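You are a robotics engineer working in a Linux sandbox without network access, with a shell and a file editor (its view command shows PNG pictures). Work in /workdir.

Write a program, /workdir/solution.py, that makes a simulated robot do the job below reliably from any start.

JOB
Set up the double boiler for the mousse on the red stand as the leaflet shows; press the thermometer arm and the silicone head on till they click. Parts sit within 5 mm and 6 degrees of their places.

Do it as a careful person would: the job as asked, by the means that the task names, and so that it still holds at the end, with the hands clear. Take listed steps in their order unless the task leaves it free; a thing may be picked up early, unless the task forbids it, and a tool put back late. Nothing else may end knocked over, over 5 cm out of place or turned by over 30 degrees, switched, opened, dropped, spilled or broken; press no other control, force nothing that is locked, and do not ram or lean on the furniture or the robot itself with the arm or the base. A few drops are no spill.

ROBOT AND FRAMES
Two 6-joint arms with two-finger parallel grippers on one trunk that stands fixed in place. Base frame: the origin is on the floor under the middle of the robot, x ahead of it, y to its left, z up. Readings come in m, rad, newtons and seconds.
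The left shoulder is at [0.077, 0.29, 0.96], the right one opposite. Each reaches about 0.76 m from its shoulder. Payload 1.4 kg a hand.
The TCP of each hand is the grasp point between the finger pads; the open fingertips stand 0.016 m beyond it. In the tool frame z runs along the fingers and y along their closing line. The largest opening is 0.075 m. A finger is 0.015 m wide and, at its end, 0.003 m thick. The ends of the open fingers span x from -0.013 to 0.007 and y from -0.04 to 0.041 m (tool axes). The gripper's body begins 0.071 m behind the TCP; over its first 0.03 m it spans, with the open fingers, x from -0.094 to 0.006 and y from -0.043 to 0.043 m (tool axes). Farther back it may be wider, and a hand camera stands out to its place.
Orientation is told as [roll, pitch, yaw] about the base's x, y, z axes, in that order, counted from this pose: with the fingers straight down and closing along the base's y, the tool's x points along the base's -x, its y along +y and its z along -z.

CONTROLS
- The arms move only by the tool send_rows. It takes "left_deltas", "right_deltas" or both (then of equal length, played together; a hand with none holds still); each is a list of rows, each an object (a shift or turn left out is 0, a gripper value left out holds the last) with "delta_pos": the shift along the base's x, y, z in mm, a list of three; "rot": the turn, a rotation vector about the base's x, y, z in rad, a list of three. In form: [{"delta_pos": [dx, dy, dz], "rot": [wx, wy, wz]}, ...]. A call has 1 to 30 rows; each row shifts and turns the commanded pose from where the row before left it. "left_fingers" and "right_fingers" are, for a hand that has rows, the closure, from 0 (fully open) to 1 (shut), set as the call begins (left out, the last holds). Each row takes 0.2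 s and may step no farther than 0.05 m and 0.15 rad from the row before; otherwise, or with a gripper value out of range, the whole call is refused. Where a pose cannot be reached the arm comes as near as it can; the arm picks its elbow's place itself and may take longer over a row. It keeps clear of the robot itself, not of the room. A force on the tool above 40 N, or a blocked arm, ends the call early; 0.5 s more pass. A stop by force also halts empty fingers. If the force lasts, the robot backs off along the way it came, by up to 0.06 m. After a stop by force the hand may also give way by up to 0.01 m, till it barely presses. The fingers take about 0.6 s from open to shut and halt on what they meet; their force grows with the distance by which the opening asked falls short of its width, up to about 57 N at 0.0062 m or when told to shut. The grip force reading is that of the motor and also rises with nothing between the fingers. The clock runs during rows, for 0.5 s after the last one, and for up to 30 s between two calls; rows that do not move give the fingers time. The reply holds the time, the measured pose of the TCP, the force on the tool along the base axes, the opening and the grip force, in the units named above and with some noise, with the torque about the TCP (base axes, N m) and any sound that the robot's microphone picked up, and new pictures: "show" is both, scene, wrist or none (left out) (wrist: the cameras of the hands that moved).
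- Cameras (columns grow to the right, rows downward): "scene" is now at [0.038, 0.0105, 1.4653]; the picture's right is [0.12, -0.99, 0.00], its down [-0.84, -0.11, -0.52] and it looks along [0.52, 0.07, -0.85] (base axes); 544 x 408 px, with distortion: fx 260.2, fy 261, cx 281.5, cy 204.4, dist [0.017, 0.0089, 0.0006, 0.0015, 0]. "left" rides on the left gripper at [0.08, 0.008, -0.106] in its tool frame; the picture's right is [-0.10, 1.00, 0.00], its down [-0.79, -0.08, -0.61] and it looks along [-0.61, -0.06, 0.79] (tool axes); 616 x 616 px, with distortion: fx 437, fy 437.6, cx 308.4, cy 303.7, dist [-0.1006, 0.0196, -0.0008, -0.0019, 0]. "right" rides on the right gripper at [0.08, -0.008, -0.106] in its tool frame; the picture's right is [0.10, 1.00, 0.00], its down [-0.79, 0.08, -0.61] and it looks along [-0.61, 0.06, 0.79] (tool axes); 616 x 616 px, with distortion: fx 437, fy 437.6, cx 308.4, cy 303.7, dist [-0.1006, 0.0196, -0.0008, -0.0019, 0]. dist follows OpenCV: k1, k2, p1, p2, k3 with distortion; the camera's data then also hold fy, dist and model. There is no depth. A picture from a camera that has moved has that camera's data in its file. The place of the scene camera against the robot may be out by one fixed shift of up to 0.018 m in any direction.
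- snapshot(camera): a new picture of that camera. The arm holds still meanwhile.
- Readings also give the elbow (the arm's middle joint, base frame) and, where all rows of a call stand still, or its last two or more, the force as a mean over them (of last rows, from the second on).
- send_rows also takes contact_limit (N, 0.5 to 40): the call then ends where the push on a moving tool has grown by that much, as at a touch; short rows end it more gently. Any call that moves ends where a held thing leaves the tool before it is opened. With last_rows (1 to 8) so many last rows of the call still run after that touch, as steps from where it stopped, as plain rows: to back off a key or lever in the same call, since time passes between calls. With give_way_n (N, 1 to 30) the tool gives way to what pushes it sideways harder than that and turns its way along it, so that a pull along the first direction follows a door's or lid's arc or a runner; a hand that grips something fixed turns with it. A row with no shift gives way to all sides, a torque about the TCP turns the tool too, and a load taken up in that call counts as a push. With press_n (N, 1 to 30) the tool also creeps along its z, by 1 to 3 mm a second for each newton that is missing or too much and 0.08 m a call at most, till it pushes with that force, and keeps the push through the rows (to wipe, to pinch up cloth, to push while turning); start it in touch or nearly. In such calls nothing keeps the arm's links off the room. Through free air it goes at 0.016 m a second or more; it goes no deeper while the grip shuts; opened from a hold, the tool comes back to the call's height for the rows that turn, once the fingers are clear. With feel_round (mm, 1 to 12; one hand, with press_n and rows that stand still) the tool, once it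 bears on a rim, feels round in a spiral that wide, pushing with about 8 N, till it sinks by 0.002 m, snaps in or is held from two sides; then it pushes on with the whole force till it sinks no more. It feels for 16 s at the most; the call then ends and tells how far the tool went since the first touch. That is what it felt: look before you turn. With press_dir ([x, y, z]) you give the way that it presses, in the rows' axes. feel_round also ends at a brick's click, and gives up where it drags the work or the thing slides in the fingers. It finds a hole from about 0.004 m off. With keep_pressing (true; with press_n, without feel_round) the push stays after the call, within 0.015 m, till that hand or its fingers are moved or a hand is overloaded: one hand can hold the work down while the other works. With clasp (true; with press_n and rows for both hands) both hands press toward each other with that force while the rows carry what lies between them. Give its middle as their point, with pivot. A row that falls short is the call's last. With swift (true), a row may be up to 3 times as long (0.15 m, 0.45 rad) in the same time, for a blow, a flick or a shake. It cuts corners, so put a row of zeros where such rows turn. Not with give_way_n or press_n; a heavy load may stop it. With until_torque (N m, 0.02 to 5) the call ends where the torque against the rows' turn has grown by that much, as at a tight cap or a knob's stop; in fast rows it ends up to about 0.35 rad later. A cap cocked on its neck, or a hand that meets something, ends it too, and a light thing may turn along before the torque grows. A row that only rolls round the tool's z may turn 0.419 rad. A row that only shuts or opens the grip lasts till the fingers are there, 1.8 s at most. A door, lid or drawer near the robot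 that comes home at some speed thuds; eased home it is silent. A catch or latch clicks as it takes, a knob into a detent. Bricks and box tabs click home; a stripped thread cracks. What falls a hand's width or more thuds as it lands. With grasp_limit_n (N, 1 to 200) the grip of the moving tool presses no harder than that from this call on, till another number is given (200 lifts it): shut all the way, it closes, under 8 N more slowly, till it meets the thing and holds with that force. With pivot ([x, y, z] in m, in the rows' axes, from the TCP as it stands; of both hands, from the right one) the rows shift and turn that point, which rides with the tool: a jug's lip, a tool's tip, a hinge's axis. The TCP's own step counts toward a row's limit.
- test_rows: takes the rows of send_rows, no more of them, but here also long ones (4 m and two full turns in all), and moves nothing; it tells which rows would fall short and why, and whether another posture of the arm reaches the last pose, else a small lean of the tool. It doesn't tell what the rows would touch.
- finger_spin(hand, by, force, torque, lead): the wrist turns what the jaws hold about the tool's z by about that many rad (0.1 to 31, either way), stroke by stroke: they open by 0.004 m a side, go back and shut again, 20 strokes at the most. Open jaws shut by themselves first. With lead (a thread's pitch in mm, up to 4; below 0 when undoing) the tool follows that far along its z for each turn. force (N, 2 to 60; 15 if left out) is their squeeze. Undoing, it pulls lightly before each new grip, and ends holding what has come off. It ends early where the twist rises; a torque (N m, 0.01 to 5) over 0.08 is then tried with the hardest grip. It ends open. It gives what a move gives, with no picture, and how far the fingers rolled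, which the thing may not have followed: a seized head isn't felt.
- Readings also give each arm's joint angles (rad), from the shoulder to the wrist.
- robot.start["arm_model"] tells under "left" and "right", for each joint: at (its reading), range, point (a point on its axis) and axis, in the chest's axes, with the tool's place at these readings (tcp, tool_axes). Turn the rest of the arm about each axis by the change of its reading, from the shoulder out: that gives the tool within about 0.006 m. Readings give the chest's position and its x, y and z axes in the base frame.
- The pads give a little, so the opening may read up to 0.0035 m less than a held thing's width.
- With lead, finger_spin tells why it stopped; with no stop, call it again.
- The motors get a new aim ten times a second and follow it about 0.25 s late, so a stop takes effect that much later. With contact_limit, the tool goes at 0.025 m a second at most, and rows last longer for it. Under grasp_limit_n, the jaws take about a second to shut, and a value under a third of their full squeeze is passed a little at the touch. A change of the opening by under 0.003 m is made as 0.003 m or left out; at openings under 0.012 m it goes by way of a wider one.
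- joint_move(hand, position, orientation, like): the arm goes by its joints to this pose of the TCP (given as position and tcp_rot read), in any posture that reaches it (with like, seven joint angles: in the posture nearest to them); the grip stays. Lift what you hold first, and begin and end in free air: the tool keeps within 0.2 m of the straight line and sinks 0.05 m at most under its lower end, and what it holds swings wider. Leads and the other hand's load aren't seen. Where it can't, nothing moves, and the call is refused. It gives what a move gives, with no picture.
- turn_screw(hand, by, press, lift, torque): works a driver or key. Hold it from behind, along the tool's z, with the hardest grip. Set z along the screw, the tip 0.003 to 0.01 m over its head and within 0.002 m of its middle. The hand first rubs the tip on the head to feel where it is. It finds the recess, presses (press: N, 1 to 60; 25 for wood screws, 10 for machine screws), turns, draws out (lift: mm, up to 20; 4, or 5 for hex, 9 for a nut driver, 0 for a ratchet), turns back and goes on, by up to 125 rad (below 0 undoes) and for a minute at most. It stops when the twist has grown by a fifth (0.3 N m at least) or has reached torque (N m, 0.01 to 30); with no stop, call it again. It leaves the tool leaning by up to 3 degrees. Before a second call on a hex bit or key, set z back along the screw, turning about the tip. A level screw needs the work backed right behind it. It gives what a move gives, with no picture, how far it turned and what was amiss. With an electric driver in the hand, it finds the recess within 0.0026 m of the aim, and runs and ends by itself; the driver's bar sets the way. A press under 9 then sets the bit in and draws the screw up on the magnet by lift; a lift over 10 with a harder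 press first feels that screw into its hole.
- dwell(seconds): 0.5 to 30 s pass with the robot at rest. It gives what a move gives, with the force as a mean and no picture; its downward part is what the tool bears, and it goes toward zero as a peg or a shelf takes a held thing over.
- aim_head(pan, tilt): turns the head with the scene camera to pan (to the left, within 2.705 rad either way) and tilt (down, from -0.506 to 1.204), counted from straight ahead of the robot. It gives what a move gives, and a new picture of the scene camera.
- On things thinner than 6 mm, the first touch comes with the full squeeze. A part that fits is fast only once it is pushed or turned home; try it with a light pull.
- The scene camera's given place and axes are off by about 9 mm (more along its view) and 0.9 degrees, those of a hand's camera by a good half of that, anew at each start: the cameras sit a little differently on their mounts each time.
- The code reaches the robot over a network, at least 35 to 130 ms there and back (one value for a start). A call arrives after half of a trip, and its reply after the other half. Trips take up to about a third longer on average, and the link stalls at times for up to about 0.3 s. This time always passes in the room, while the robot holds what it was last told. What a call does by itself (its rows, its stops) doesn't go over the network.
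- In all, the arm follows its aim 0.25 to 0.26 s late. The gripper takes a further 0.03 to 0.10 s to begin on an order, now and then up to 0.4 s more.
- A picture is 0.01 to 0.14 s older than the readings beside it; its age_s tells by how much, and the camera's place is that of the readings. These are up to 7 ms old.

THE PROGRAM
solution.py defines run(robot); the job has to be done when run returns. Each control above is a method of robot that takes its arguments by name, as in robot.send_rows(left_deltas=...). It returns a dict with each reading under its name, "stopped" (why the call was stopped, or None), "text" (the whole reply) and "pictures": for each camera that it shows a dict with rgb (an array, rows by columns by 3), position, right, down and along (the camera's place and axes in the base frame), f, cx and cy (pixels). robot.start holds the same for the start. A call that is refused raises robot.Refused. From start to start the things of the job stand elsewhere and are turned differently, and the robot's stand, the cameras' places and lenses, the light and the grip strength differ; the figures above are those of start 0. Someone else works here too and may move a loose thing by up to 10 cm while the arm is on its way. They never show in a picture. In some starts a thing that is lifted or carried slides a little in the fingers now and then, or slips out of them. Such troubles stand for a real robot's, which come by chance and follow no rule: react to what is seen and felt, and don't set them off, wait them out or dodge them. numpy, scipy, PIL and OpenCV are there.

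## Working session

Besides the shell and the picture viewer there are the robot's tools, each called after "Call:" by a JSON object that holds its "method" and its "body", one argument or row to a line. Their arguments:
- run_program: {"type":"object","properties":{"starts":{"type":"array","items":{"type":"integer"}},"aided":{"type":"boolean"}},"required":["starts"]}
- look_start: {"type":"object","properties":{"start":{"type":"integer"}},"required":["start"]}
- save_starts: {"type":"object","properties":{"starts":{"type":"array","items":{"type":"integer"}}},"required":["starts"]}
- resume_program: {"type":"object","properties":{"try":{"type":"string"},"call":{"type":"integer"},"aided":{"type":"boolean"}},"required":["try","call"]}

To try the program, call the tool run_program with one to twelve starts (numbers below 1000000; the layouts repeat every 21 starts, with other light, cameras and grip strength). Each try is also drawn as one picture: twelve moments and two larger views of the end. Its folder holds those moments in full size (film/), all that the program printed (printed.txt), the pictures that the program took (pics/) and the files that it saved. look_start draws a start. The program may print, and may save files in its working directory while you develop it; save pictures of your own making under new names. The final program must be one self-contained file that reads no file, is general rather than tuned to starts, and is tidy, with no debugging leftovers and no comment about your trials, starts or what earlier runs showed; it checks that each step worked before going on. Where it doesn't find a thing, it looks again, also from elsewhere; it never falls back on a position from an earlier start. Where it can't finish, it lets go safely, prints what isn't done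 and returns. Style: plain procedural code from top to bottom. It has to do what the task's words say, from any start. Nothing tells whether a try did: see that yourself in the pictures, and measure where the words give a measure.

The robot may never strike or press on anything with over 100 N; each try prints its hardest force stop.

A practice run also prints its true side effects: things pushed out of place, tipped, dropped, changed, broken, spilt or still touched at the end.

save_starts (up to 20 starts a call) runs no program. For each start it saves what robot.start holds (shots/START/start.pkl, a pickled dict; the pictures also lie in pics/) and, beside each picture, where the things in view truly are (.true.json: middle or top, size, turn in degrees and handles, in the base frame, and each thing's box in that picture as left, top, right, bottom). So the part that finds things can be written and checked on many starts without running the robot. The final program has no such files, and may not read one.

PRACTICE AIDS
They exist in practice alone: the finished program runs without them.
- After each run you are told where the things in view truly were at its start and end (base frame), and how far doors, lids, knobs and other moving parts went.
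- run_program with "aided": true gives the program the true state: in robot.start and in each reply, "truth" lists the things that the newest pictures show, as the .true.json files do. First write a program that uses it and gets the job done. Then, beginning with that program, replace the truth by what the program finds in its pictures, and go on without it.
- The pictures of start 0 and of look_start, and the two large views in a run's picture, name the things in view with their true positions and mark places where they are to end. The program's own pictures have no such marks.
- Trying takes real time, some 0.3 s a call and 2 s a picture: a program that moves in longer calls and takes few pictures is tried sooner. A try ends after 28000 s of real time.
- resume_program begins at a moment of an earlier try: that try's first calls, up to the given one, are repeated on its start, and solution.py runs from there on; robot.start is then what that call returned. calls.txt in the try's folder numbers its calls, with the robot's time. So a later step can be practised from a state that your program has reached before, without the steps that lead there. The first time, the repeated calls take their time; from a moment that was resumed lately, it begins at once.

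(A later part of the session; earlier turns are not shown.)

```bash
cd /workdir; cat src/80* src/90*
```

```text
# ---------------------------------------------------------------- picking and placing

def opening(w, hand, thing, T, grip):
    """The opening that shares the free room fairly between the thing and its neighbours."""
    room, q = surroundings(w, hand, [thing.name], sink=0.015), within_range(w, hand, T)
    widths = np.minimum(grip.width + np.array([0.006, 0.009, 0.012, 0.016, 0.02, 0.026]), OPEN)
    return float(max(widths, key=lambda b: min((b - grip.width) / 2, 1.5 * clearance(room, hand, q, tool_balls(hand, b)))))


def way_out(w, hand, T, width):
    """The direction in which the open hand comes clear best from a grip."""
    room, balls = surroundings(w, hand, sink=0.008), tool_balls(hand, width)

    def crowding(way):
        postures = [within_range(w, hand, shifted(T, d * way)) for d in (0.01, 0.02, HOVER, 0.05)]
        return sum(np.exp(-clearance(room, hand, q, balls) / 0.006) for q in postures)

    return min([UP, unit(UP - T[:3, 2]), -T[:3, 2]], key=crowding)


def work_fingers(w, hand, width, force):
    """Opens or shuts the fingers at rest; False if that was stopped."""
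    return send(w, {hand: [{"delta_pos": [0, 0, 0]}] * 6}, **closure(hand, width), grasp_limit_n=force)["whole"]


def ease(w, hand):
    """Takes all push off an arm."""
    drive(w, hand, [true_joints(w, hand)] * 2, carried=0)


def release(w, hand, thing, grip):
    """Opens the fingers and draws the hand clear."""
    arm = w.arms[hand]
    ease(w, hand)
    if arm.held:
        pose, arm.held = pose_of(w, thing), None
        set_pose(w, thing, pose, doubt(pose, pose[:3, 3], np.eye(3), [0.002] * 3 + [0.03] * 3))
    T = tool_pose(w, hand)
    width = opening(w, hand, thing, T, grip)
    work_fingers(w, hand, width, 200)
    drive_freely(w, hand, line(w, hand, shifted(T, 0.05 * way_out(w, hand, T, width)), 0.005))


def grip_frame(w, thing, move):
    """Where the tool has to be to grip a thing: short of touching what it lies on, and well down a thin utensil."""
    pose = nearest_alike(thing, pose_of(w, thing), move.start)
    T, balls = pose @ move.grip.tool, tool_balls(move.hand, move.grip.width + 0.008)
    spare = (distances(supports(w), apply(T, balls[:, :3])) - balls[:, 3]).min()
    sunk = min(distances(supports(w), apply(pose, thing.kind.points)).min(), 0)
    deeper = np.clip(spare - 0.002, 0, 0.003) if thing.kind.floor else np.clip(spare - sunk, -0.004, 0)
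    return shifted(T, deeper * pose[:3, :3] @ move.grip.down)


def pick(w, thing, move):
    """Goes over a thing, looks at it twice on the way down, and grips it."""
    hand, grip = move.hand, move.grip
    arm, w.heard = w.arms[hand], ""
    park(w, OTHER[hand])
    planned = T = grip_frame(w, thing, move)
    width = opening(w, hand, thing, T, grip)
    way = way_out(w, hand, T, width)
    for height, fingers in [(0.09, OPEN), (HOVER, max(width, 0.04))]:
        travel(w, hand, over(w, hand, T, way, height, tool_balls(hand, fingers)), **closure(hand, fingers))
        watch(w, photograph(w, hand), thing)
        if thing.missed:
            raise Setback(f"the {thing.name} is not where it was")
        T, room = grip_frame(w, thing, move), work_rooms(w, thing)[0][hand]
        gap = clearance(room, hand, within_range(w, hand, T), tool_balls(hand, grip.width + 0.008))
        change = np.linalg.norm(untwist(inverse(planned) @ T) * [1, 1, 1, 0.06, 0.06, 0.06])
        if change > 0.015 or gap < min(move.gap - 0.003, -0.001):
            raise Setback(f"the {thing.name} lies differently")
    settle(w, hand, shifted(T, HOVER * way), FINGERTIP, 0.0015)
    drive_freely(w, hand, line(w, hand, shifted(T, 0.003 * way), 0.005), **closure(hand, width))
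    settle(w, hand, T, FINGERTIP, 0.001, 0.0008, tries=4)
    off = miss(w, hand, T, FINGERTIP)
    if off[2] > 0.002:
        ease(w, hand)
    shut = np.linalg.norm(off) < 0.006 and off[2] < 0.004 and work_fingers(w, hand, 0, thing.kind.squeeze)
    if not (shut and max(grip.width - 0.007, 0.0003) < arm.width < grip.width + 0.005):
        w.mishaps.append(T)
        release(w, hand, thing, grip)
        thing.missed = True
        raise Setback(f"the fingers did not get hold of the {thing.name}")
    origin = nearest_alike(thing, pose_of(w, thing), move.start)
    pose = twist(untwist(inverse(tool_pose(w, hand)) @ origin @ grip.tool) * [1, 0, 1, 0, 1, 0]) @ inverse(grip.tool)
    set_pose(w, thing, pose, doubt(pose, FINGERTIP, np.eye(3), [0.0015, 0.0007, 0.0015, 0.03, 0.03, 0.03]), hand)
    thing.handled = True
    arm.held, arm.grip, arm.hold_width, arm.origin = thing, grip, arm.width, origin


def lift(w, thing):
    """Raises a thing straight up, out of whatever it stands in; looks how it sits in the fingers, and ahead."""
    hand, pose, error = thing.hand, pose_of(w, thing), place_error(w, thing)
    depth = thing.kind.lead - error[2] if np.linalg.norm(error[:2]) < 0.02 else 0
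    if thing.name == "thermometer" and pose[2, 2] > 0.9:
        depth = max(depth, TABLE + HOLDER[2] + thing.kind.lead - pose[2, 3])
    drive_freely(w, hand, line(w, hand, shifted(tool_pose(w, hand), (0.015 + max(depth, 0.02)) * UP), 0.006))
    check_hold(w, hand)
    watch(w, photograph(w, hand), thing)
    watch(w, photograph(w, "scene"))


def second_view(w, hand, point, directions, but):
    """Takes a hand to where it sees a point from the side, if it can from another side than it did before."""
    def liking(rays, q):
        return sum(2.5 * (unit(rays[:, :2]) @ unit(d[:2])) ** 2 for d in directions[-2:]) - 1.5 * rays[:, 2]

    for distance, slant in [((0.19, 0.26), (0.6, 1.25)), ((0.22, 0.4), (0.3, 1.4))]:
        q = viewpoints(w, hand, point, distance, slant, liking, but)[0]
        if q is not None:
            travel(w, hand, q, **closure(hand, OPEN))
            directions.append(point - (tool_pose(w, hand) @ camera_mount(w, hand))[:3, 3])
            return


def line_up(w, thing, directions):
    """Brings a held thing just over its place, as seen from its own hand and from two sides by the other one."""
    hand, kind = thing.hand, thing.kind
    stand, base, seen, misses = w.things["stand"], w.things[w.steps[thing.name][0]], 0, 0
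    for i in range(6):
        if i < 2 or not seen:
            second_view(w, OTHER[hand], apply(goal_of(w, thing), (kind.lead + 0.012) * UP), directions, [thing.name])
        seen += watch(w, photograph(w, hand, OTHER[hand]), base, thing) > 0 and max(stand.seen, base.seen) > 0
        check_hold(w, hand)
        if stand.missed:
            seen, misses = 0, misses + 1
            if misses == 2:
                break
            continue
        T = raised(home_of(w, thing), kind.lead + (0.006 if seen else 0.02)) @ inverse(thing.pose)
        off = miss(w, hand, T, thing.pose[:3, 3])
        if i and seen and np.linalg.norm(off[:2]) < kind.play * (1 + i / 4) and off[2] < 0.005:
            break
        if not settle(w, hand, T, thing.pose[:3, 3], kind.play) and i:
            return False
    return seen > 0


def sink(w, thing, place, height, push):
    """Lowers a held thing to a height over a place, leaning on it if it stays above; gives the height reached."""
    hand = thing.hand
    path = line(w, hand, raised(place, height) @ inverse(thing.pose), 0.004)
    drive(w, hand, path)
    if height == 0 or (pose_of(w, thing) - place)[2, 3] > height + 0.003:
        drive(w, hand, path[-1:] * 3, push=np.linspace(push / 3, push, 3), carried=0.5)
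    check_hold(w, hand)
    return (pose_of(w, thing) - place)[2, 3]


def press_home(w, hand, T):
    """Presses down and eases off again, a little harder each time, until a click is heard."""
    for force in (17, 21, 25, 29):
        if "snap" not in w.heard:
            stroke = force * np.array([0.3, 0.6, 0.8, 1, 1, 1, 1, 1, 0.7, 0.4, 0.1, 0])
            drive(w, hand, [within_range(w, hand, T)] * len(stroke), push=stroke, carried=0)


def lay_down(w, thing, place):
    hand = thing.hand
    arm = w.arms[hand]
    travel(w, hand, over(w, hand, place @ inverse(thing.pose), UP, 0.025, moving_balls(w, hand)))
    watch(w, photograph(w, hand), thing)
    settle(w, hand, raised(place, 0.012) @ inverse(thing.pose), FINGERTIP, 0.002)
    sink(w, thing, place, 0, 1.5)
    release(w, hand, thing, arm.grip)
    thing.missed = thing.lost = abs(tilt_of(place) - thing.kind.rests[0]) > 20


def carry(w, thing):
    """Takes a held thing over its place, in the turn in which it goes in best."""
    hand = thing.hand
    way = ways_to_put(w, thing, as_held=True).get((hand, HELD))
    if not way:
        raise Setback(f"the place of the {thing.name} is out of reach in this grip")
    T = way.pose @ inverse(thing.pose)
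    travel(w, hand, over(w, hand, T, UP, thing.kind.lead + 0.025, moving_balls(w, hand)))
    w.arms[hand].bound = [within_range(w, hand, T)]


def enter(w, thing):
    """Carries a lifted thing to its place and starts it into it. If the stand is gone, it waits aside meanwhile."""
    hand, lead, directions = thing.hand, thing.kind.lead, []
    aside = true_joints(w, hand)
    for _ in range(3):
        carry(w, thing)
        if line_up(w, thing, directions):
            if sink(w, thing, home_of(w, thing), max(lead - 0.011, 0), 3) < max(lead - 0.005, 0.004):
                return
        w.arms[hand].bound = []
        park(w, OTHER[hand])
        loosen(w, thing, 2 * leeway_of(w, thing))
        lift(w, thing)
        if w.things["stand"].missed:
            travel(w, hand, aside)
        check_fixtures(w)
    w.mishaps.append(home_of(w, thing) @ inverse(thing.pose))
    raise Setback(f"the {thing.name} does not go in")


def seat(w, thing):
    """Lowers a held thing all the way into its place, presses it home if it has to click, lets go and looks at it."""
    hand, kind, home = thing.hand, thing.kind, home_of(w, thing)
    arm = w.arms[hand]
    if kind.lead > 0.01:
        sink(w, thing, home, 0, kind.press)
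    thing.pressed = can_press(thing, arm.grip)
    if thing.pressed:
        press_home(w, hand, home @ inverse(thing.pose))
    thing.clicked = kind.clicks and "snap" in w.heard
    release(w, hand, thing, arm.grip)
    arm.bound = []
    thing.allowed = min(thing.allowed + 0.12, 1)
    beside = [other for other in known(w) if other.on_stand and other is not thing
              and (other.kind is kind or other.name == w.steps[thing.name][0])]
    thing.missed = watch(w, photograph(w, hand, OTHER[hand]), *beside, thing) < 0.4 or not sits(w, thing)
# ---------------------------------------------------------------- the job

def is_done(w, thing):
    return thing.on_stand and not thing.missed and sits(w, thing)


def free_hands(w):
    """After a setback: lays a held thing down, at worst where it came from, and takes the hands up out of the way."""
    for hand, arm in w.arms.items():
        arm.bound = []
        for last in (False, False, True):
            try:
                if arm.held:
                    lift(w, arm.held)
                    lay_down(w, arm.held, arm.origin if last else choose_move(w, arm.held, True, arm.origin).stop)
                T = tool_pose(w, hand)
                if T[2, 3] < TABLE + 0.15:
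                    travel(w, hand, over(w, hand, T, UP, TABLE + 0.19 - T[2, 3], moving_balls(w, hand)))
            except Setback as setback:
                print(setback)


def handle(w, thing, early):
    """Takes a part in hand once: to press it home, to put it in its place, or to lay it down for a better grip."""
    press = choose_press(w, thing)
    move = press or choose_move(w, thing, early)
    pick(w, thing, move)
    if not press:
        lift(w, thing)
        check_fixtures(w)
        stop = choose_move(w, thing, early, move.stop).stop
        if stop is not None:
            lay_down(w, thing, stop)
            return
        enter(w, thing)
    seat(w, thing)


def bring(w, thing, early=False):
    """Works on a part until it is seen to sit in its place or, if early, until it lies within easy reach."""
    for _ in range(10):
        try:
            check_fixtures(w)
            if thing.missed:
                find_again(w, thing)
            if is_done(w, thing) or thing.clicked:
                return
            handle(w, thing, early)
            if early:
                return
        except Setback as setback:
            print(setback)
            free_hands(w)
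            thing.missed = True
            if thing.hand:
                break
    raise Setback(f"the {thing.name} could not be put in its place")


def assemble(w):
    """Goes through the leaflet's steps. Parts that earlier ones would shut in are fetched forward first."""
    parts = [w.things[name] for name in w.steps]
    order_chunks(w)
    for thing in parts:
        if least_cost(ways_to_pick(w, thing, True)) > max(least_cost(ways_to_pick(w, thing)) + 3, 7):
            bring(w, thing, early=True)
    for i, thing in enumerate(parts):
        for part in parts[i::-1]:
            if part.kind is thing.kind:
                bring(w, part)


def review(w):
    """Looks the whole set-up over, and sets right what has shifted since and bears no other part."""
    parts = [w.things[name] for name in w.steps]
    bearing = ["bowl"] + [base for base, _ in w.steps.values()]
    look_round(w, w.things["stand"], *parts)
    for thing in parts:
        thing.allowed = 1
        if not is_done(w, thing):
            thing.missed = not look_round(w, thing, w.things[w.steps[thing.name][0]])
        if not is_done(w, thing) and thing.name not in bearing:
            bring(w, thing)


def run(robot):
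    w = new_world(robot)
    try:
        survey(w)
        assemble(w)
        review(w)
    except Setback as setback:
        print(setback)
    for hand in SIDE:
        try:
            park(w, hand)
        except Setback as setback:
            print(setback)
    left = [name for name in w.steps if not is_done(w, w.things[name])]
    print("Not done: " + ", ".join(left) if left else "The double boiler is set up.")
```

```bash
cd /workdir; cat src/60* src/70*
```

```text
# ---------------------------------------------------------------- moving the soft arms

def load_lead(w, hand, q, push, carried):
    """How far the motors' aim must lie off a posture to carry the held thing and to push down by `push` newtons."""
    thing = w.arms[hand].held
    if not thing:
        return np.zeros(6)
    middle, foot = apply(forward(hand, q) @ thing.pose, [thing.kind.middle, np.zeros(3)])
    weight = 9.81 * thing.kind.mass * carried
    return (weight * jacobian(hand, q, middle)[2] - push * jacobian(hand, q, foot)[2]) / STIFFNESS


def drive(w, hand, path, push=0.0, carried=1.0, **options):
    """Takes an arm through true joint angles, each joint led by what its friction asks. False if it was stopped."""
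    arm = w.arms[hand]
    last, way, slack, aims = true_joints(w, hand), np.zeros(6), arm.slack, [arm.aim]
    free_run = np.maximum(0.003 - w.x[arm.at + BACKLASH], 0.001)
    for q, force in zip(path, np.broadcast_to(push, len(path))):
        way = np.clip(way + (q - last) / 0.0022, -1, 1)
        slack = np.clip(slack + (q - last) / free_run, -1, 1)
        lead = load_lead(w, hand, q, force, carried)
        lead += arm.bias + (np.clip(lead, -arm.friction, arm.friction) if force > 5 else arm.friction * way)
        aim = np.clip(q - joint_error(w, hand, q, slack) + lead, LOWEST - [0, 0, 0.12, 0.045, 0.05, 0.05], HIGHEST + 0.04)
        step = untwist(inverse(forward(hand, aims[-1])) @ forward(hand, aim))
        pieces = int(max(np.linalg.norm(step[:3]) / 0.047, np.linalg.norm(step[3:]) / 0.143)) + 1
        aims += list(np.linspace(aims[-1], aim, pieces + 1)[1:])
        last = q
    frames = [forward(hand, aim) for aim in aims]
    rows = [{"delta_pos": (1000 * (b - a)[:3, 3]).tolist(), "rot": untwist(b @ inverse(a))[3:].tolist()}
            for a, b in zip(frames, frames[1:])]
    for i in range(0, len(rows), 30):
        if not send(w, {hand: rows[i:i + 30]}, **options)["whole"]:
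            return False
    arm.aim, arm.way = aims[-1], way
    return True


def drive_freely(w, hand, path, **options):
    """A move through free air; where it ends tells how the joints' friction is hereabouts."""
    arm = w.arms[hand]
    if not drive(w, hand, path + path[-1:], **options):
        return False
    short = np.clip(path[-1] - true_joints(w, hand), -0.03, 0.03)
    arm.bias = np.clip(arm.bias + 0.35 * short, -MOST_BIAS, MOST_BIAS)
    arm.friction = np.clip(arm.friction + 0.2 * short * arm.way, 0.6 * FRICTION, 2 * FRICTION)
    return True


def line(w, hand, T, step=0.008):
    """Joint angles along the straight way to a tool frame."""
    now = tool_pose(w, hand)
    change = untwist(inverse(now) @ T)
    count = int(max(np.linalg.norm(change[:3]) / step, np.linalg.norm(change[3:]) / (8 * step))) + 1
    return [within_range(w, hand, now @ twist(change * (i + 1) / count)) for i in range(count)]


def miss(w, hand, T, point):
    """How far a point of the tool is from where the frame T would have it."""
    return apply(tool_pose(w, hand), point) - apply(T, point)


def settle(w, hand, T, point, play, height=0.002, tries=8):
    """Nudges the tool toward a frame until a point on it is within `play` of its place sideways."""
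    arm, goal = w.arms[hand], within_range(w, hand, T)
    before = arm.bias, arm.friction
    for i in range(tries):
        off = miss(w, hand, T, point)
        turn = np.linalg.norm(untwist(inverse(forward(hand, goal)) @ tool_pose(w, hand))[3:])
        if max(np.linalg.norm(off[:2]) / play, abs(off[2]) / height, turn / (0.01 + 5 * play)) < 1 + i / tries:
            return True
        if (i > 2 and np.linalg.norm(off) > 0.007) or not drive_freely(w, hand, line(w, hand, T)):
            break
    arm.bias, arm.friction = before
    return np.linalg.norm(miss(w, hand, T, point)) < 3 * play + 0.001


def closure(hand, width):
    return {hand + "_fingers": float(np.clip(1 - width / OPEN, 0, 1))}


def check_hold(w, hand):
    arm = w.arms[hand]
    if arm.held and arm.width < min(arm.grip.width - 0.002, 0.6 * arm.hold_width):
        thing, arm.held = arm.held, None
        set_pose(w, thing, pose_of(w, thing), 0)
        thing.missed = thing.lost = True
        raise Setback(f"the {thing.name} slipped out of the fingers")


def travel(w, hand, goal, **options):
    """Takes an arm to a posture round all obstacles; the other arm makes room first if it has to."""
    other = OTHER[hand]
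    far_off = np.abs(true_joints(w, other) - parked(other)).max() > 0.2
    for _ in range(3):
        try:
            path = route(w, hand, goal)
        except Setback:
            if not far_off or w.arms[other].held:
                raise
            far_off = False
            drive_freely(w, other, route(w, other, parked(other)))
            continue
        arrived = drive_freely(w, hand, path, **options)
        check_hold(w, hand)
        if arrived:
            return
    raise Setback(f"the {hand} arm was stopped on its way")


def park(w, hand):
    if np.abs(true_joints(w, hand) - parked(hand)).max() > 0.2 and not w.arms[hand].held:
        travel(w, hand, parked(hand))


def viewpoints(w, hand, point, distance, slant, liking=None, but=()):
    """The best posture from which a hand's camera has a free view of a point, and its cost.

    distance and slant (from straight above) are ranges; liking adds a cost by direction and posture.
    """
    count = 2500
    around, slant = w.rng.uniform(-np.pi, np.pi, count), w.rng.uniform(*slant, count)
    turns = Rotation.from_euler("ZYZ", np.c_[around, np.pi - slant, w.rng.uniform(-np.pi, np.pi, count)]).as_matrix()
    rays, cameras = turns[:, :, 2], np.tile(np.eye(4), (count, 1, 1))
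    cameras[:, :3, :3] = turns @ rx(-0.3)
    cameras[:, :3, 3] = point - rays * w.rng.uniform(*distance, (count, 1))
    q = joints_for(hand, cameras @ inverse(camera_mount(w, hand)))
    costs = strain(w, hand, q) + 0.4 * np.linalg.norm(q - true_joints(w, hand), axis=1)
    costs += liking(rays, q) if liking else 0
    room, other = surroundings(w, hand), OTHER[hand]
    sight = gather(solids_of(w, [thing for thing in known(w) if thing.name not in but])
                   + ball_solids(arm_balls(other, true_joints(w, other), tool_balls(other, w.arms[other].width)), 0))
    for k in np.argsort(costs)[:400]:
        if np.isfinite(costs[k]) and clearance(room, hand, q[k], tool_balls(hand, OPEN)) > 0.035:
            way = np.linspace(point - 0.03 * rays[k], cameras[k, :3, 3], 40)
            if w.clutter or distances(sight, way).min() > 0.004:
                return q[k], costs[k]
    return None, np.inf


def look(w, hands, point, distance, slant, **options):
    """Takes the best placed of the hands to where it sees a point, and gives its picture (None if there is none)."""
    views = {hand: viewpoints(w, hand, point, distance, slant, **options) for hand in hands if not w.arms[hand].held}
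    hand = min(views, key=lambda h: views[h][1])
    if views[hand][0] is None:
        return None
    travel(w, hand, views[hand][0], **closure(hand, OPEN))
    return photograph(w, hand)[0]


# ---------------------------------------------------------------- finding the things

def fixtures(w):
    """The known things that stay where they are."""
    return [thing for thing in known(w) if thing.name not in w.steps]


def leeway_of(w, thing):
    """How far a thing may have slid in the fingers, or been nudged where it lies."""
    if thing.hand:
        return doubt(thing.pose, FINGERTIP, np.eye(3), [0.004, 0.0007, 0.004, 0.05, 0.1, 0.04])
    height, tilt = (0.002, 0.03) if thing.kind.vessel else (0.006, 0.004 / thing.kind.radius)
    spread = [0.008, 0.008, height, tilt, tilt, 0.1] if thing.kind.grips else [0.006, 0.006, 0, 0, 0, 0.03]
    return doubt(pose_of(w, thing), middle_of(w, thing), np.eye(3), spread) / (1 + 2 * thing.on_stand)


def watch(w, pics, *things):
    """Follows the fixtures and the given things in pictures. Gives how much was seen of the last one."""
    for thing in fixtures(w) + [thing for thing in things if thing.name in w.steps]:
        if thing.name == "leaflet":
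            loosen(w, thing, leeway_of(w, thing) / 9)
        least = 0.1 if thing.name == "stand" else 0.2 if thing.name in w.steps else 0.35
        thing.seen = sum(observe(w, pic, thing, leeway_of(w, thing), least=least) for pic in pics)
        if len(pics) > 1 and thing.name in w.steps:
            observe(w, pics[0], thing, least=least)
        if abs(thing.seen) > 0.18 and not thing.hand:
            thing.missed = thing.seen < 0
    return things[-1].seen if things else 0


def sample(image, pixels):
    return cv2.remap(image, pixels.astype("f4").reshape(-1, *pixels.shape[-2:]), None, cv2.INTER_LINEAR).squeeze()


def note_grey(w, pic):
    """Notes how a camera shows the bare table round the stand; colours are told against that."""
    points = apply(w.things["stand"].pose, np.mgrid[-0.2:0.2:0.015, -0.23:0.4:0.015, 0:1].reshape(3, -1).T)
    points = points[distances(gather(solids_of(w, known(w))), points).min(0) > 0.015]
    points = apply(inverse(camera_pose(w, pic)), points)
    w.greys[pic.camera] += list(sample(pic.image, project(pic, points))[in_sight(pic, points, blockers(w, pic))])


def colours_at(w, pic, pixels):
    return sample(pic.image, pixels) - np.median(w.greys[pic.camera] or pic.image[::8, ::8].reshape(-1, 3), axis=0)


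def suits(shape, colours):
    spread = [0.45, 0.07, 0.07] + np.abs(shape.colour) * [0, 0.3, 0.35]
    return 1 / (1 + (((colours - shape.colour) / spread) ** 2).sum(-1) ** 2)


def halo(points, gap):
    """Sixteen points that lie just outside some points of a plane."""
    ways = np.array([rz(a)[:2, 0] for a in np.arange(16) * np.pi / 8])
    return points[(points @ ways.T).argmax(0)] + gap * ways


def unclaimed(w, pic, thing, points):
    """Which points (camera axes) are in sight with no other known thing close behind them."""
    camera = camera_pose(w, pic)
    down = -points @ camera[2, :3]
    return in_sight(pic, points * (np.minimum(camera[2, 3] - TABLE, down + 0.012) / down)[:, None], blockers(w, pic, thing))


def explained(w, pic, but):
    """A mask of the picture that is 1 along the outlines of the other things that have been found."""
    mask = np.zeros(pic.image.shape[:2], "f4")
    for thing in known(w):
        if thing is not but and max(thing.merits, default=thing.kind.radius > 0.18) > 0.7:
            T = inverse(camera_pose(w, pic)) @ pose_of(w, thing)
            edges = showing(thing.kind, inverse(T)[:3, 3])
            edges = edges[in_sight(pic, apply(T, edges[:, :3]))]
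            ends = edges[:, None, :3] + (edges[:, 3:6] * edges[:, 13:])[:, None] * [[-1], [1]]
            cv2.polylines(mask, list(project(pic, apply(T, ends)).round().astype("i4")), False, 1, 4)
    return mask


def stencil(w, pic, shape, T, level):
    """Where a shape's outline, core and surround show on a level plane, and which map is to be read for each point."""
    camera = camera_pose(w, pic)
    eye = camera[:3, 3]
    edges = showing(shape, apply(inverse(T), eye))[::2]
    _, normals, lengths, _ = imaged(pic, edges, inverse(camera) @ T)
    shares = lengths * (normals @ np.linalg.inv(normals.T * lengths @ normals / lengths.sum() + np.eye(2) / 10) * normals).sum(1)
    k = np.searchsorted(np.cumsum(shares) / shares.sum(), (np.arange(60) + 0.5) / 60)
    ways = np.round(np.arctan2(normals[k, 1], normals[k, 0]) / np.pi * WAYS) % WAYS
    rays = apply(T, np.vstack([edges[k, :3], shape.core[:20]])) - eye
    points = (eye + rays * (level - eye[2]) / rays[:, 2:])[:, :2]
    return np.vstack([points, halo(points, 0.005)]), np.r_[ways, [WAYS] * 20, [WAYS + 1] * 16]


def likely_poses(w, pic, thing, rest, mask):
    """Slides a thing's outline over the whole table at every turn; gives scores and frames of the best spots."""
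    shape, cell, tile, rim = thing.kind, 0.002, 60, 300
    level = apply(lying(shape, rest, 0, 0, 0, TABLE + shape.floor), shape.points)[:, 2].mean()
    grid = np.moveaxis(np.mgrid[:360, :660, :1][..., 0], 0, -1) * cell + [0.18, -0.64, level]
    points = apply(inverse(camera_pose(w, pic)), grid)
    free = unclaimed(w, pic, thing, points[1::3, 1::3].reshape(-1, 3)).reshape(120, 220).repeat(3, 0).repeat(3, 1)
    pixels, slack = project(pic, points), 0.8 + 0.0014 * pic.focal[0] / np.linalg.norm(points, axis=2)
    near = np.stack([1 / (1 + (sample(far, pixels) / slack) ** 2) for far in pic.far])
    colour, plain = suits(shape, colours_at(w, pic, pixels)), suits(shape, np.zeros(3))
    near *= 1 - 0.6 * sample(mask, pixels)
    maps = np.concatenate([near - 0.6 * near.mean(0) - 0.12, (1 - 0.8 * plain) * np.array([colour - 0.5, 0.2 - colour])])
    maps = np.pad((maps * free).astype("f4"), [(0, 0), (rim, rim), (rim, rim)])
    reached = np.hypot(grid[..., 0] - 0.06, np.abs(grid[..., 1]) - 0.3) < 0.77 + (not shape.grips)
    span = shape.yaws / (shape.turns if rest % 180 == 0 else 1)
    scores, yaws = np.zeros((2, *free.shape), "f4")
    for i, j in np.ndindex(grid.shape[0] // tile, grid.shape[1] // tile):
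        part = np.s_[i * tile:(i + 1) * tile, j * tile:(j + 1) * tile]
        if ((colour[part] + 0.5 * plain > 0.4) & free[part] & reached[part]).sum() < 20:
            continue
        middle = grid[part].mean((0, 1))[:2]
        for yaw in np.linspace(-span, span, int(2 * span * min(shape.radius, 0.15) / 0.006) + 1, endpoint=False):
            spots, layers = stencil(w, pic, shape, lying(shape, rest, yaw, *middle, TABLE + shape.floor), level)
            cells = np.c_[layers, np.clip(((spots - middle) / cell).round(), -rim, rim) + rim + [i * tile, j * tile]]
            score = sum(maps[k, a:a + tile, b:b + tile] for k, a, b in cells.astype(int).tolist()) / 60
            yaws[part][score > scores[part]] = yaw
            scores[part] = np.maximum(scores[part], score)
    peaks = (scores == cv2.dilate(scores, np.ones((19, 19), np.uint8))) & (scores > 0.15) & reached
    return [(score, lying(shape, rest, yaw, x, y, TABLE + shape.floor))
            for score, yaw, (x, y, _) in sorted(zip(scores[peaks], yaws[peaks], grid[peaks].tolist()))[-12:]]


def come_to_rest(w, thing, T, eye):
    """Moves a frame along the line of sight until the thing lies on the table or on a board."""
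    boards = supports(w) if thing.kind.grips else gather([table_solid()])
    ray = unit(eye - apply(T, thing.kind.middle))
    points = apply(T, np.vstack([thing.kind.points, thing.kind.core]))
    for rise in np.arange(0, 0.023, 0.001) - thing.kind.floor:
        if distances(boards, points + rise * ray / ray[2]).min() > -0.0005:
            return shifted(T, rise * ray / ray[2])
    return T


def merit_of(w, pic, thing, found, mask):
    """How surely a fit shows the thing: by its outline, above all where that matches least, and by its colour."""
    shape = thing.kind
    core = apply(found.T, shape.core)
    free = unclaimed(w, pic, thing, core)
    inside = suits(shape, colours_at(w, pic, project(pic, core))) @ free / max(free.sum(), 0.5 * found.share * len(core))
    around = suits(shape, colours_at(w, pic, halo(project(pic, apply(found.T, shape.points)), 5))).mean()
    plain = suits(shape, np.zeros(3))
    flaws = 0.6 * max(0.6 - inside - 0.55 * plain * free.mean(), 0) + 0.4 * max(around - 0.15 - plain, 0)
    others = gather([table_solid(-0.01)] + solids_of(w, [other for other in known(w) if other is not thing and sure(other)]))
    flaws += min((distances(others, apply(camera_pose(w, pic), core)).min(0) < -0.002).mean(), 0.2)
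    flaws += 0.6 * max(found.hits @ sample(mask, found.pixels) - 0.05, 0)
    return 0.6 * found.match + 0.4 * found.weakest - 0.15 * (1 - found.share) - flaws


def spot(w, pic, thing, least, guesses=()):
    """Searches a picture for a thing; if it is found with more than the least merit, its place is noted.

    In doubt, a thing lies in its usual way, and a utensil points as it was last known to.
    """
    shape, eye, mask = thing.kind, camera_pose(w, pic)[:3, 3], explained(w, pic, thing)
    unusual = 0.03 if thing.handled or shape.rests[0] else 0.12
    scored = [(score - unusual * (i > 0), i, T) for i, rest in enumerate(shape.rests)
              for score, T in likely_poses(w, pic, thing, rest, mask)]
    scored.sort(key=lambda entry: -entry[0])
    poses = [(0, T) for T in guesses] + [(i, come_to_rest(w, thing, T, eye)) for score, i, T in scored[:12]
                                         if score > scored[0][0] - 0.15]
    poses += [(i, turned(T, rz(np.pi), apply(T, shape.middle))) for i, T in poses[:3] if shape.floor]
    tilt = 0.004 / shape.radius if shape.grips and not shape.vessel else 0.005
    before, best = (thing.pose, thing.on_stand, w.P.copy()), None
    for i, T in poses:
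        middle = apply(T, shape.middle)
        spread = (doubt(T, middle, np.eye(3), [0.003, 0.003, 0.0007, tilt, tilt, 0.005 / shape.radius])
                  + doubt(T, middle, turn_onto(UP, unit(eye - middle)), [0, 0, 0.004 * (tilt > 0.01), 0, 0, 0]))
        set_pose(w, thing, T, spread)
        found = sighting(w, pic, thing, least=0.42 if shape.radius > 0.06 else 0.65)
        if found and found.surprise < 25:
            merit = merit_of(w, pic, thing, found, mask) - unusual * (i > 0) - 0.07 * (shape.floor * T[:3, 2] @ thing.heading < 0)
            if merit > least:
                least, best = merit, (T, spread, found)
    thing.pose, thing.on_stand, w.P = before
    if best:
        T, spread, found = best
        anywhere = doubt(T, apply(T, shape.middle), np.eye(3), [0.1, 0.1, 0, 0, 0, 0.15])
        set_pose(w, thing, T, spread + anywhere)
        narrow, wide = [found.information + np.linalg.inv(found.covariance + more) for more in (0, anywhere)]
        correct(w, found.A, found.covariance + anywhere, np.linalg.solve(wide, narrow @ found.change), found.information)
        thing.merits = [] if pic.camera == "scene" else [least]
    return bool(best)


def sure(thing):
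    return sum(sorted(thing.merits)[-2:]) > 1.5 or sum(sorted(thing.merits)[-3:]) > 1.95


def take_stock(w, pic, wanted):
    """Checks what is known against a picture, and searches it for the wanted things that aren't sure yet."""
    for thing in known(w):
        large = thing.kind.radius > 0.15
        if thing.name == "leaflet":
            loosen(w, thing, leeway_of(w, thing) / 9)
        observe(w, pic, thing, None if sure(thing) and thing.kind.vessel else leeway_of(w, thing), least=0.15 if large else 0.5)
        found = thing in wanted and sighting(w, pic, thing, tries=0, least=0.42 if thing.kind.radius > 0.06 else 0.65)
        if found:
            thing.merits.append(merit_of(w, pic, thing, found, explained(w, pic, thing)))
            if not sure(thing) and np.mean(thing.merits) < 0.5:
                thing.pose, thing.merits = None, []
    for thing in wanted:
        if not sure(thing) and max(thing.merits, default=0) < 0.87:
            guesses = [goal_of(w, thing)] if thing.handled else []
            if thing.name == "thermometer" and w.things["rest"].pose is not None:
                guesses.append(w.things["rest"].pose @ frame(HOLDER))
            spot(w, pic, thing, max(np.mean(thing.merits or [0]) + 0.04, 0.58), guesses)


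def look_down(w, point, distance, but=None):
    """A hand's picture of a point from about straight above, or at least from well aside the direction `but`."""
    def liking(rays, q):
        return 6 * rays[:, 2] + 0.5 * q[:, 5] ** 2 + (0 if but is None else 25 * np.maximum(rays @ but - 0.8, 0))

    return look(w, SIDE, point, distance, (0, 0.9), liking=liking)


def confirm(w, wanted):
    """Looks closely at each thing that isn't sure yet; what isn't there is forgotten again."""
    for thing in wanted:
        ray = None
        for _ in range(3):
            if thing.pose is not None and not sure(thing):
                point = middle_of(w, thing)
                pic = look_down(w, point, np.array([0.27, 0.33]) + thing.kind.radius, ray)
                if pic:
                    ray = unit(point - camera_pose(w, pic)[:3, 3])
                    take_stock(w, pic, wanted)
        if not sure(thing):
            thing.pose, thing.merits = None, []


def overview(w, wanted):
    """Takes the arms out of the scene camera's way, and searches its picture for things."""
    for hand in SIDE:
        park(w, hand)
    pic = photograph(w, "scene")[0]
    for thing in wanted:
        if thing.pose is None and spot(w, pic, thing, 0.5) and thing.name == "stand":
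            note_grey(w, pic)


def sweep(w, wanted, thorough=False):
    """Goes over the table with the hands' cameras until the wanted things are found."""
    for side in (1, -1):
        for x, y in [(-0.15, 0.11), (-0.15, 0.34), (0.12, 0.34), (0.1, 0.13)]:
            if thorough or any(thing.pose is None for thing in wanted):
                point = apply(w.centre, [x, side * y, 0]) + w.rng.normal(0, [0.015, 0.015, 0])
                pic = look_down(w, point, (0.36, 0.42))
                if pic:
                    take_stock(w, pic, wanted)


def find(w, wanted):
    """Searches for things, first in the scene camera's picture, then all over the table."""
    for search in (overview, sweep, sweep, None):
        confirm(w, wanted)
        if search and any(thing.pose is None for thing in wanted):
            search(w, wanted)


def look_round(w, thing, *beside):
    """Looks at a thing from one side after another until it is plain whether it is there; True if it is."""
    point, rays, seen = middle_of(w, thing), [], 0

    def liking(new, q):
        return 2 * new[:, 2] + sum(15 * np.maximum(new @ ray - 0.7, 0) for ray in rays)

    for _ in range(3):
        distance = np.array([0.19, 0.27]) + 1.2 * thing.kind.radius
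        pic = abs(seen) < 0.7 and look(w, SIDE, point, distance, (0.2, 1), liking=liking, but=[thing.name])
        if pic:
            rays.append(unit(point - camera_pose(w, pic)[:3, 3]))
            seen += watch(w, [pic], *beside, thing)
    return seen > 0


def find_again(w, thing):
    """Makes sure of a thing that was missed. While it is sought, the hands keep above the height of its top."""
    if thing.lost or not look_round(w, thing):
        lost = [other for other in known(w) if other is thing or (other.on_stand and thing.name == "stand")]
        top = max(apply(pose_of(w, other), other.kind.points)[:, 2].max() for other in lost) - TABLE
        point, before = np.r_[middle_of(w, thing)[:2], TABLE + 0.02], (thing.pose, thing.on_stand)
        w.clutter, thing.heading = 0.11 if thing.kind.grips else max(top, 0.11), pose_of(w, thing)[:3, 2]
        thing.pose, thing.merits = None, []
        try:
            pic = look_down(w, point, np.array([0.3, 0.37]) + thing.kind.radius)
            if pic:
                take_stock(w, pic, [thing])
            find(w, [thing])
        finally:
            w.clutter, found = 0, thing.pose is not None
            if not found:
                thing.pose, thing.on_stand = before
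        if not found and (thing.kind.grips or thing.name == "stand"):
            thing.missed = thing.lost = True
            raise Setback(f"the {thing.name} is not to be seen")
    thing.missed = False


def check_fixtures(w):
    for thing in fixtures(w):
        if thing.missed:
            find_again(w, thing)


def calibrate(w, hand):
    """Learns an arm's errors by looking at the stand from four postures that differ as much as they can."""
    stand, postures = w.things["stand"], []

    def liking(rays, q):
        return -1.5 * np.min([np.linalg.norm(q - other, axis=1) for other in postures], axis=0, initial=2)

    for _ in range(6):
        pic = look(w, [hand], apply(stand.pose, 0.03 * UP), (0.3, 0.42), (0.2, 1 if postures else 0.6), liking=liking)
        if pic and not postures:
            observe_fingers(w, pic)
        found = pic and sighting(w, pic, stand, tries=6)
        if found and found.match > 0.66 and found.surprise < 35:
            correct(w, found.A, found.covariance, found.change, found.information)
            note_grey(w, pic)
            postures.append(w.arms[hand].q)
        if len(postures) == 4:
            park(w, hand)
            return True
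    return False


def survey(w):
    """Finds the stand and the leaflet, calibrates both arms on the stand and finds all other things."""
    for hand in SIDE:
        observe_fingers(w, study(w.robot.start["pictures"][hand], hand))
    stand, leaflet, *others = w.things.values()
    x, P = w.x, w.P
    for pan, tilt in [(0, 0.85), (0.3, 0.95), (-0.3, 0.95), (0, 1)]:
        w.x, w.P, stand.pose, leaflet.pose = x.copy(), P.copy(), None, None
        overview(w, [stand, leaflet])
        if stand.pose is not None and leaflet.pose is not None and all(calibrate(w, hand) for hand in SIDE):
            break
        w.robot.aim_head(pan=pan, tilt=tilt)
    else:
        raise Setback("the stand or the leaflet is not to be seen")
    w.centre = stand.pose
    sweep(w, others, thorough=True)
    find(w, others)
    points = np.vstack([apply(pose_of(w, thing), thing.kind.points) for thing in known(w)])
    w.left_limit = max(w.left_limit, points[:, 1].max() + 0.02)
    w.clutter, w.table = 0, ConvexHull(points[:, :2]).equations
    lacking = [name for name in w.steps if w.things[name].pose is None]
    if lacking:
        raise Setback("not to be seen: " + ", ".join(lacking))
    for thing in known(w):
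        thing.first = pose_of(w, thing)
```

```bash
cd /workdir; cat dev/p1.py dev/p3.py dev/s.py dev/mk.sh dev/ed.py; cat dev/log.py
```

```text
from s import *
for s in eval(sys.argv[1]):
    w=true_world(s);out=[];t0=time.time()
    for name in w.steps:
        t=w.things[name]
        if t.pose is not None:
          try:
            for k in range(3):
                m=choose_move(w,t);ch=m.hand,[g is m.grip for g in t.kind.grips].index(True);p=ways_to_pick(w,t)[ch];u=m.stop is None and ways_to_put(w,t)[ch]
                out.append(f"{name.split()[-1][:4]}:{m.hand[0]}{p.cost:.0f}"+(f"/{u.cost:.0f}" if u else '>'))
                if u: break
                t.pose=m.stop
            if t.kind.clicks and not can_press(t,m.grip):
                t.pose=raised(goal_of(w,t),.003);m=choose_press(w,t);out.append(f'REGRIP {m.hand[0]} gap{m.gap*1000:.0f}' if m else '!!NOPRESS')
          except Setback as e: out.append('!!'+str(e).upper())
        t.pose=goal_of(w,t)
    print(s,f'{time.time()-t0:.0f}s',' '.join(out))
from s import *
def show(w,t,P,rise,top=4):
    rooms=work_rooms(w,t)[0];P=P@alike(t);best={}
    names=[u.name for u in known(w) if u is not t for _ in u.kind.solids]+['table']+['room']*200
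    for h,i in all_choices(t):
        g=t.kind.grips[i];T=P@g.tool;q=joints_for(h,T);c=np.maximum(strain(w,h,q),strain(w,h,joints_for(h,raised(T,rise))))
        for k in np.flatnonzero(np.isfinite(c)):
            G=gaps(rooms[h],h,q[k],tool_balls(h,g.width+.008));key=(h[0],int(g.centre[1]*1000),round(g.tool[1,1],1))
            cost=c[k]+10*np.exp(-G.min()/.004)
            if key not in best or cost<best[key][0]: best[key]=(round(cost,1),round(G.min()*1000,1),names[G.argmin()][-7:],'lean',round(np.degrees(np.arccos(-T[k,2,2]))),np.degrees(q[k]).round())
    for k,v in sorted(best.items(),key=lambda kv:kv[1][0])[:top]: print('  ',k,*v)
def upto(s,name):
    w=true_world(s)
    for n in w.steps:
        if n==name: break
        w.things[n].pose=goal_of(w,w.things[n])
    return w,w.things[name]
if __name__=='__main__':
  for s in (7,11,18):
    w,t=upto(s,'thermometer arm');print(s,'pick',t.pose[:3,3],t.pose[:3,1]);show(w,t,t.pose,.015,3)
  for s in (6,12):
    w,t=upto(s,'thermometer arm');print(s,'put',goal_of(w,t)[:3,3],goal_of(w,t)[:3,1]);show(w,t,goal_of(w,t),.024,7)
import glob,sys,pickle,time
sys.path.insert(0,'/workdir/dev')
for _f in sorted(glob.glob('/workdir/src/*.py')): exec(compile(open(_f).read(),_f,'exec'))
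from tab import truth
from mont import pics,grid
np.set_printoptions(precision=2,suppress=True,linewidth=200)
NAME={'pot stand':'stand','small steel pot':'pot','small glass bowl':'bowl','yolk cup':'cup','chocolate chunk':'chunk','thermometer arm':'thermometer arm','dial thermometer':'thermometer','spatula handle':'spatula handle','silicone head':'silicone head','beech spatula':'beech spatula','utensil rest':'rest','chocolate platter':'platter','double boiler leaflet':'leaflet'}
def truepose(k,t):
    y=np.radians(t['yaw']);R=rz(y+np.pi/2);mid=np.array([0,0,t['size'][2]/2])
    if k in('spatula handle','silicone head','beech spatula'): R=R@ry(np.radians(t['tilt']))
    if k=='thermometer arm': mid[1]=.0385
    if k=='thermometer': R=rz(y)@ry(np.radians(t['tilt']))
    return frame(t['centre']-R@mid,R)
def true_world(s):
    w=new_world(SimpleNamespace(start=pickle.load(open(f'/workdir/shots/{s}/start.pkl','rb'))));n=0
    for t in truth(s):
        k=NAME.get(t['name'])
        if k=='chunk': n+=1;k=f'chunk {n}'
        if k: w.things[k].pose=truepose(k,t)
    if w.things['leaflet'].pose is None: w.things['leaflet'].pose=shifted(w.things['stand'].pose,[.245,0,0])
    w.clutter=0;P=np.vstack([apply(t.pose,t.kind.points) for t in known(w)]);w.left_limit=max(.42,P[:,1].max()+.02);w.table=ConvexHull(P[:,:2]).equations
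    for t in known(w): t.first=t.pose
    for h in SIDE: w.arms[h].q=parked(h)
    return w
#!/bin/bash
# mk.sh final | mk.sh [extra dev files]
cd /workdir
if [ "$1" = final ]; then cat src/*.py > solution.py; else cat src/*.py "$@" dev/log.py > solution.py; fi
python3 -c "exec(open('solution.py').read())" && wc -l solution.py
def ed(f,*pairs):
    import glob
    f=glob.glob('/workdir/src/'+f+'*')[0] if f[0].isdigit() else '/workdir/'+f
    s=open(f).read()
    for a,b in zip(pairs[::2],pairs[1::2]):
        if isinstance(a,tuple):
            i=s.index(a[0]);j=s.index(a[1],i+1) if a[1] else len(s);s=s[:i]+b+s[j:]
        else:
            assert s.count(a)==1,(f,s.count(a),a);s=s.replace(a,b)
    open(f,'w').write(s)

# ==== development logging
import pickle as _pk, time as _tm, traceback as _tb
np.set_printoptions(precision=1, suppress=True, linewidth=220)
LOG = []; EV = []; _W = []; NPIC = [0]
def say(*a): print(f"[{len(LOG)-1} t{LOG[-1]['t']:.0f} p{NPIC[0]-1}]", *a, file=_OUT, flush=True)
def _snap():
    if not _W: return None
    w = _W[0]
    return dict(x=w.x.copy(), P=w.P.copy(), things={t.name: (t.pose, t.hand, list(t.merits), {k: getattr(t, k, None) for k in ('first', 'on_stand', 'lost', 'pressed', 'missed', 'handled', 'clicked', 'allowed', 'heading')}) for t in w.things.values()}, arms={h: dict(q=a.q, slack=a.slack, width=a.width) for h, a in w.arms.items()},
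                misc={k: getattr(w, k, None) for k in ('clutter', 'centre', 'steps', 'left_limit', 'table')}, greys={c: [np.median(g, 0)] if g else [] for c, g in w.greys.items()})
class _Robot:
    def __init__(s, r): s.r = r; s.start = r.start; s.Refused = r.Refused; LOG.append({k: v for k, v in r.start.items() if k != 'pictures'})
    def __getattr__(s, n):
        def f(**k):
            r = getattr(s.r, n)(**k); e = dict(r); e['call'] = (n, k); e['pictures'] = {}
            for c, p in r['pictures'].items():
                e['pictures'][c] = {**p, 'rgb': cv2.imencode('.png', p['rgb'])[1]}; NPIC[0] += 1
            LOG.append(e)
            odd = [l for l in r['text'].split('\n') if l.split(':')[0] not in r or 'heard' in l]
            if r['stopped'] or odd: say('REPLY', r['stopped'], odd)
            return r
        return f
def _wrap(name, after=None, before=None):
    if name not in globals(): return
    g = globals()[name]
    def f(*a, **k):
        b = before(*a, **k) if before else None
        r = g(*a, **k)
        if after: after(r, b, *a, **k)
        return r
    globals()[name] = f
_wrap('new_world', lambda r, b, *a: _W.append(r))
_wrap('photograph', lambda r, b, *a: (LOG[-1].update(state=_snap()), [setattr(p, 'n', NPIC[0] - len(LOG[-1]['pictures']) + list(LOG[-1]['pictures']).index(p.camera)) for p in r]))
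_wrap('sighting', lambda r, b, w, pic, t, leeway=0, **k: r and (EV.append((getattr(pic, 'n', -1), t.name, r.T, r.match)), say(f"   see {pic.camera[0]}{getattr(pic, 'n', -1)} {t.name} m{r.match:.2f} w{r.weakest:.2f} s{r.surprise:.0f} sh{r.share:.2f}", 'wide' * (np.ndim(leeway) > 0), pose_of(w, t)[:3, :3] @ r.change[:3] * 1000, np.degrees(r.change[3:]))))
_wrap('observe_fingers', lambda r, b, w, pic: say('fingers', pic.camera, r, w.x[w.arms[pic.camera].at + MOUNT] * 1000))
_wrap('settle', lambda r, b, w, h, T, p, play, *a, **k: say(f'   settle {r} n{len(LOG)-b}', miss(w, h, T, p) * 1000, 'bias', w.arms[h].bias * 1000), lambda *a, **k: len(LOG))
_mv = lambda r, b, w, t, *a, **k: r and say('MOVE', t.name, r.hand, f'gap {r.gap*1000:.0f} grip', r.grip.centre * 1000, 'from', (pose_of(w, t)[:3, 3] * 1000).round(), '' if r.stop is None else f'STOP {(r.stop[:3, 3] * 1000).round()}', 'q', np.degrees(joints_for(r.hand, r.start @ r.grip.tool)).round())
_wrap('choose_move', _mv); _wrap('choose_press', lambda r, *a: r and (say('REGRIP'), _mv(r, *a)))
_wrap('review', lambda r, b, w: say('REVIEW', *[f"{n[-4:]}:{np.linalg.norm(e[:3])*1000:.1f}/{np.degrees(np.linalg.norm(e[3:])):.0f}" for n in w.steps for e in [place_error(w, w.things[n])]]))
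_wrap('sink', lambda r, b, w, t, place, h, push, **k: say(f'   sink to {h*1000:.0f} push {push}:', untwist(inverse(place) @ pose_of(w, t)) * [1000, 1000, 1000, 57.3, 57.3, 57.3], 'F', LOG[-1][t.hand + '_contact_force']))
_wrap('work_fingers', lambda r, b, w, h, width, *a: say(f'   fingers {h} {width*1000:.0f} -> {w.arms[h].width*1000:.1f}', LOG[-1][h + '_grasp_force']))
_wrap('press_home', lambda r, b, w, h, *a, **k: say('   press', w.heard, [(round(e[h + '_position'][2] * 1000, 1), round(e[h + '_contact_force'][2])) for e in LOG[b - 1:]]), lambda *a, **k: len(LOG))
_wrap('drive', lambda r, b, w, h, path, push=0, *a, **k: LOG[-1].update(drive=dict(h=h, q0=b[0], bias=b[1], fr=b[2], goal=path[-1], q=true_joints(w, h), push=np.max(push), n=len(path), ok=r, way=getattr(w.arms[h], 'way', 0), held=w.arms[h].held and w.arms[h].held.name)), lambda w, h, *a, **k: (true_joints(w, h), w.arms[h].bias, w.arms[h].friction))
_wrap('spot', lambda r, b, w, pic, t, *a, **k: r and say('FOUND', t.name, pic.camera, getattr(pic, 'n', -1), middle_of(w, t) * 1000, [round(float(m), 2) for m in t.merits], 'tilt', round(np.degrees(np.arccos(t.pose[2, 2] * .99999)))))
_wrap('put_in', lambda r, b, w, t, *a: say('PLACED', t.name, place_error(w, t) * [1e3, 1e3, 1e3, 57.3, 57.3, 57.3], 'click' * bool(t.clicked), 'MISSED' * bool(t.missed)))
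_wrap('find_again', lambda r, b, w, t: say('AGAIN done', t.name, (middle_of(w, t) - b) * 1000, place_error(w, t) * [1e3, 1e3, 1e3, 57.3, 57.3, 57.3] if t.on_stand else ''), lambda w, t: (say('AGAIN', t.name), middle_of(w, t))[1])
_wrap('survey', lambda r, b, w: (LOG[-1].update(surveyed=_snap()), say('SURVEYED', [(t.name[-5:], [int(100 * m) for m in t.merits]) for t in known(w) if t.merits])))
_init = Setback.__init__
Setback.__init__ = lambda s, *a: (_init(s, *a), say('SETBACK', *a))[0]
_run = run
def run(robot):
    global _OUT
    _OUT = open('trace.txt', 'w'); t0 = _tm.process_time()
    try: _run(_Robot(robot))
    finally:
        say('END cpu', round(_tm.process_time() - t0))
        _pk.dump(dict(log=LOG, ev=EV, end=_snap()), open('dev.pkl', 'wb'))
```

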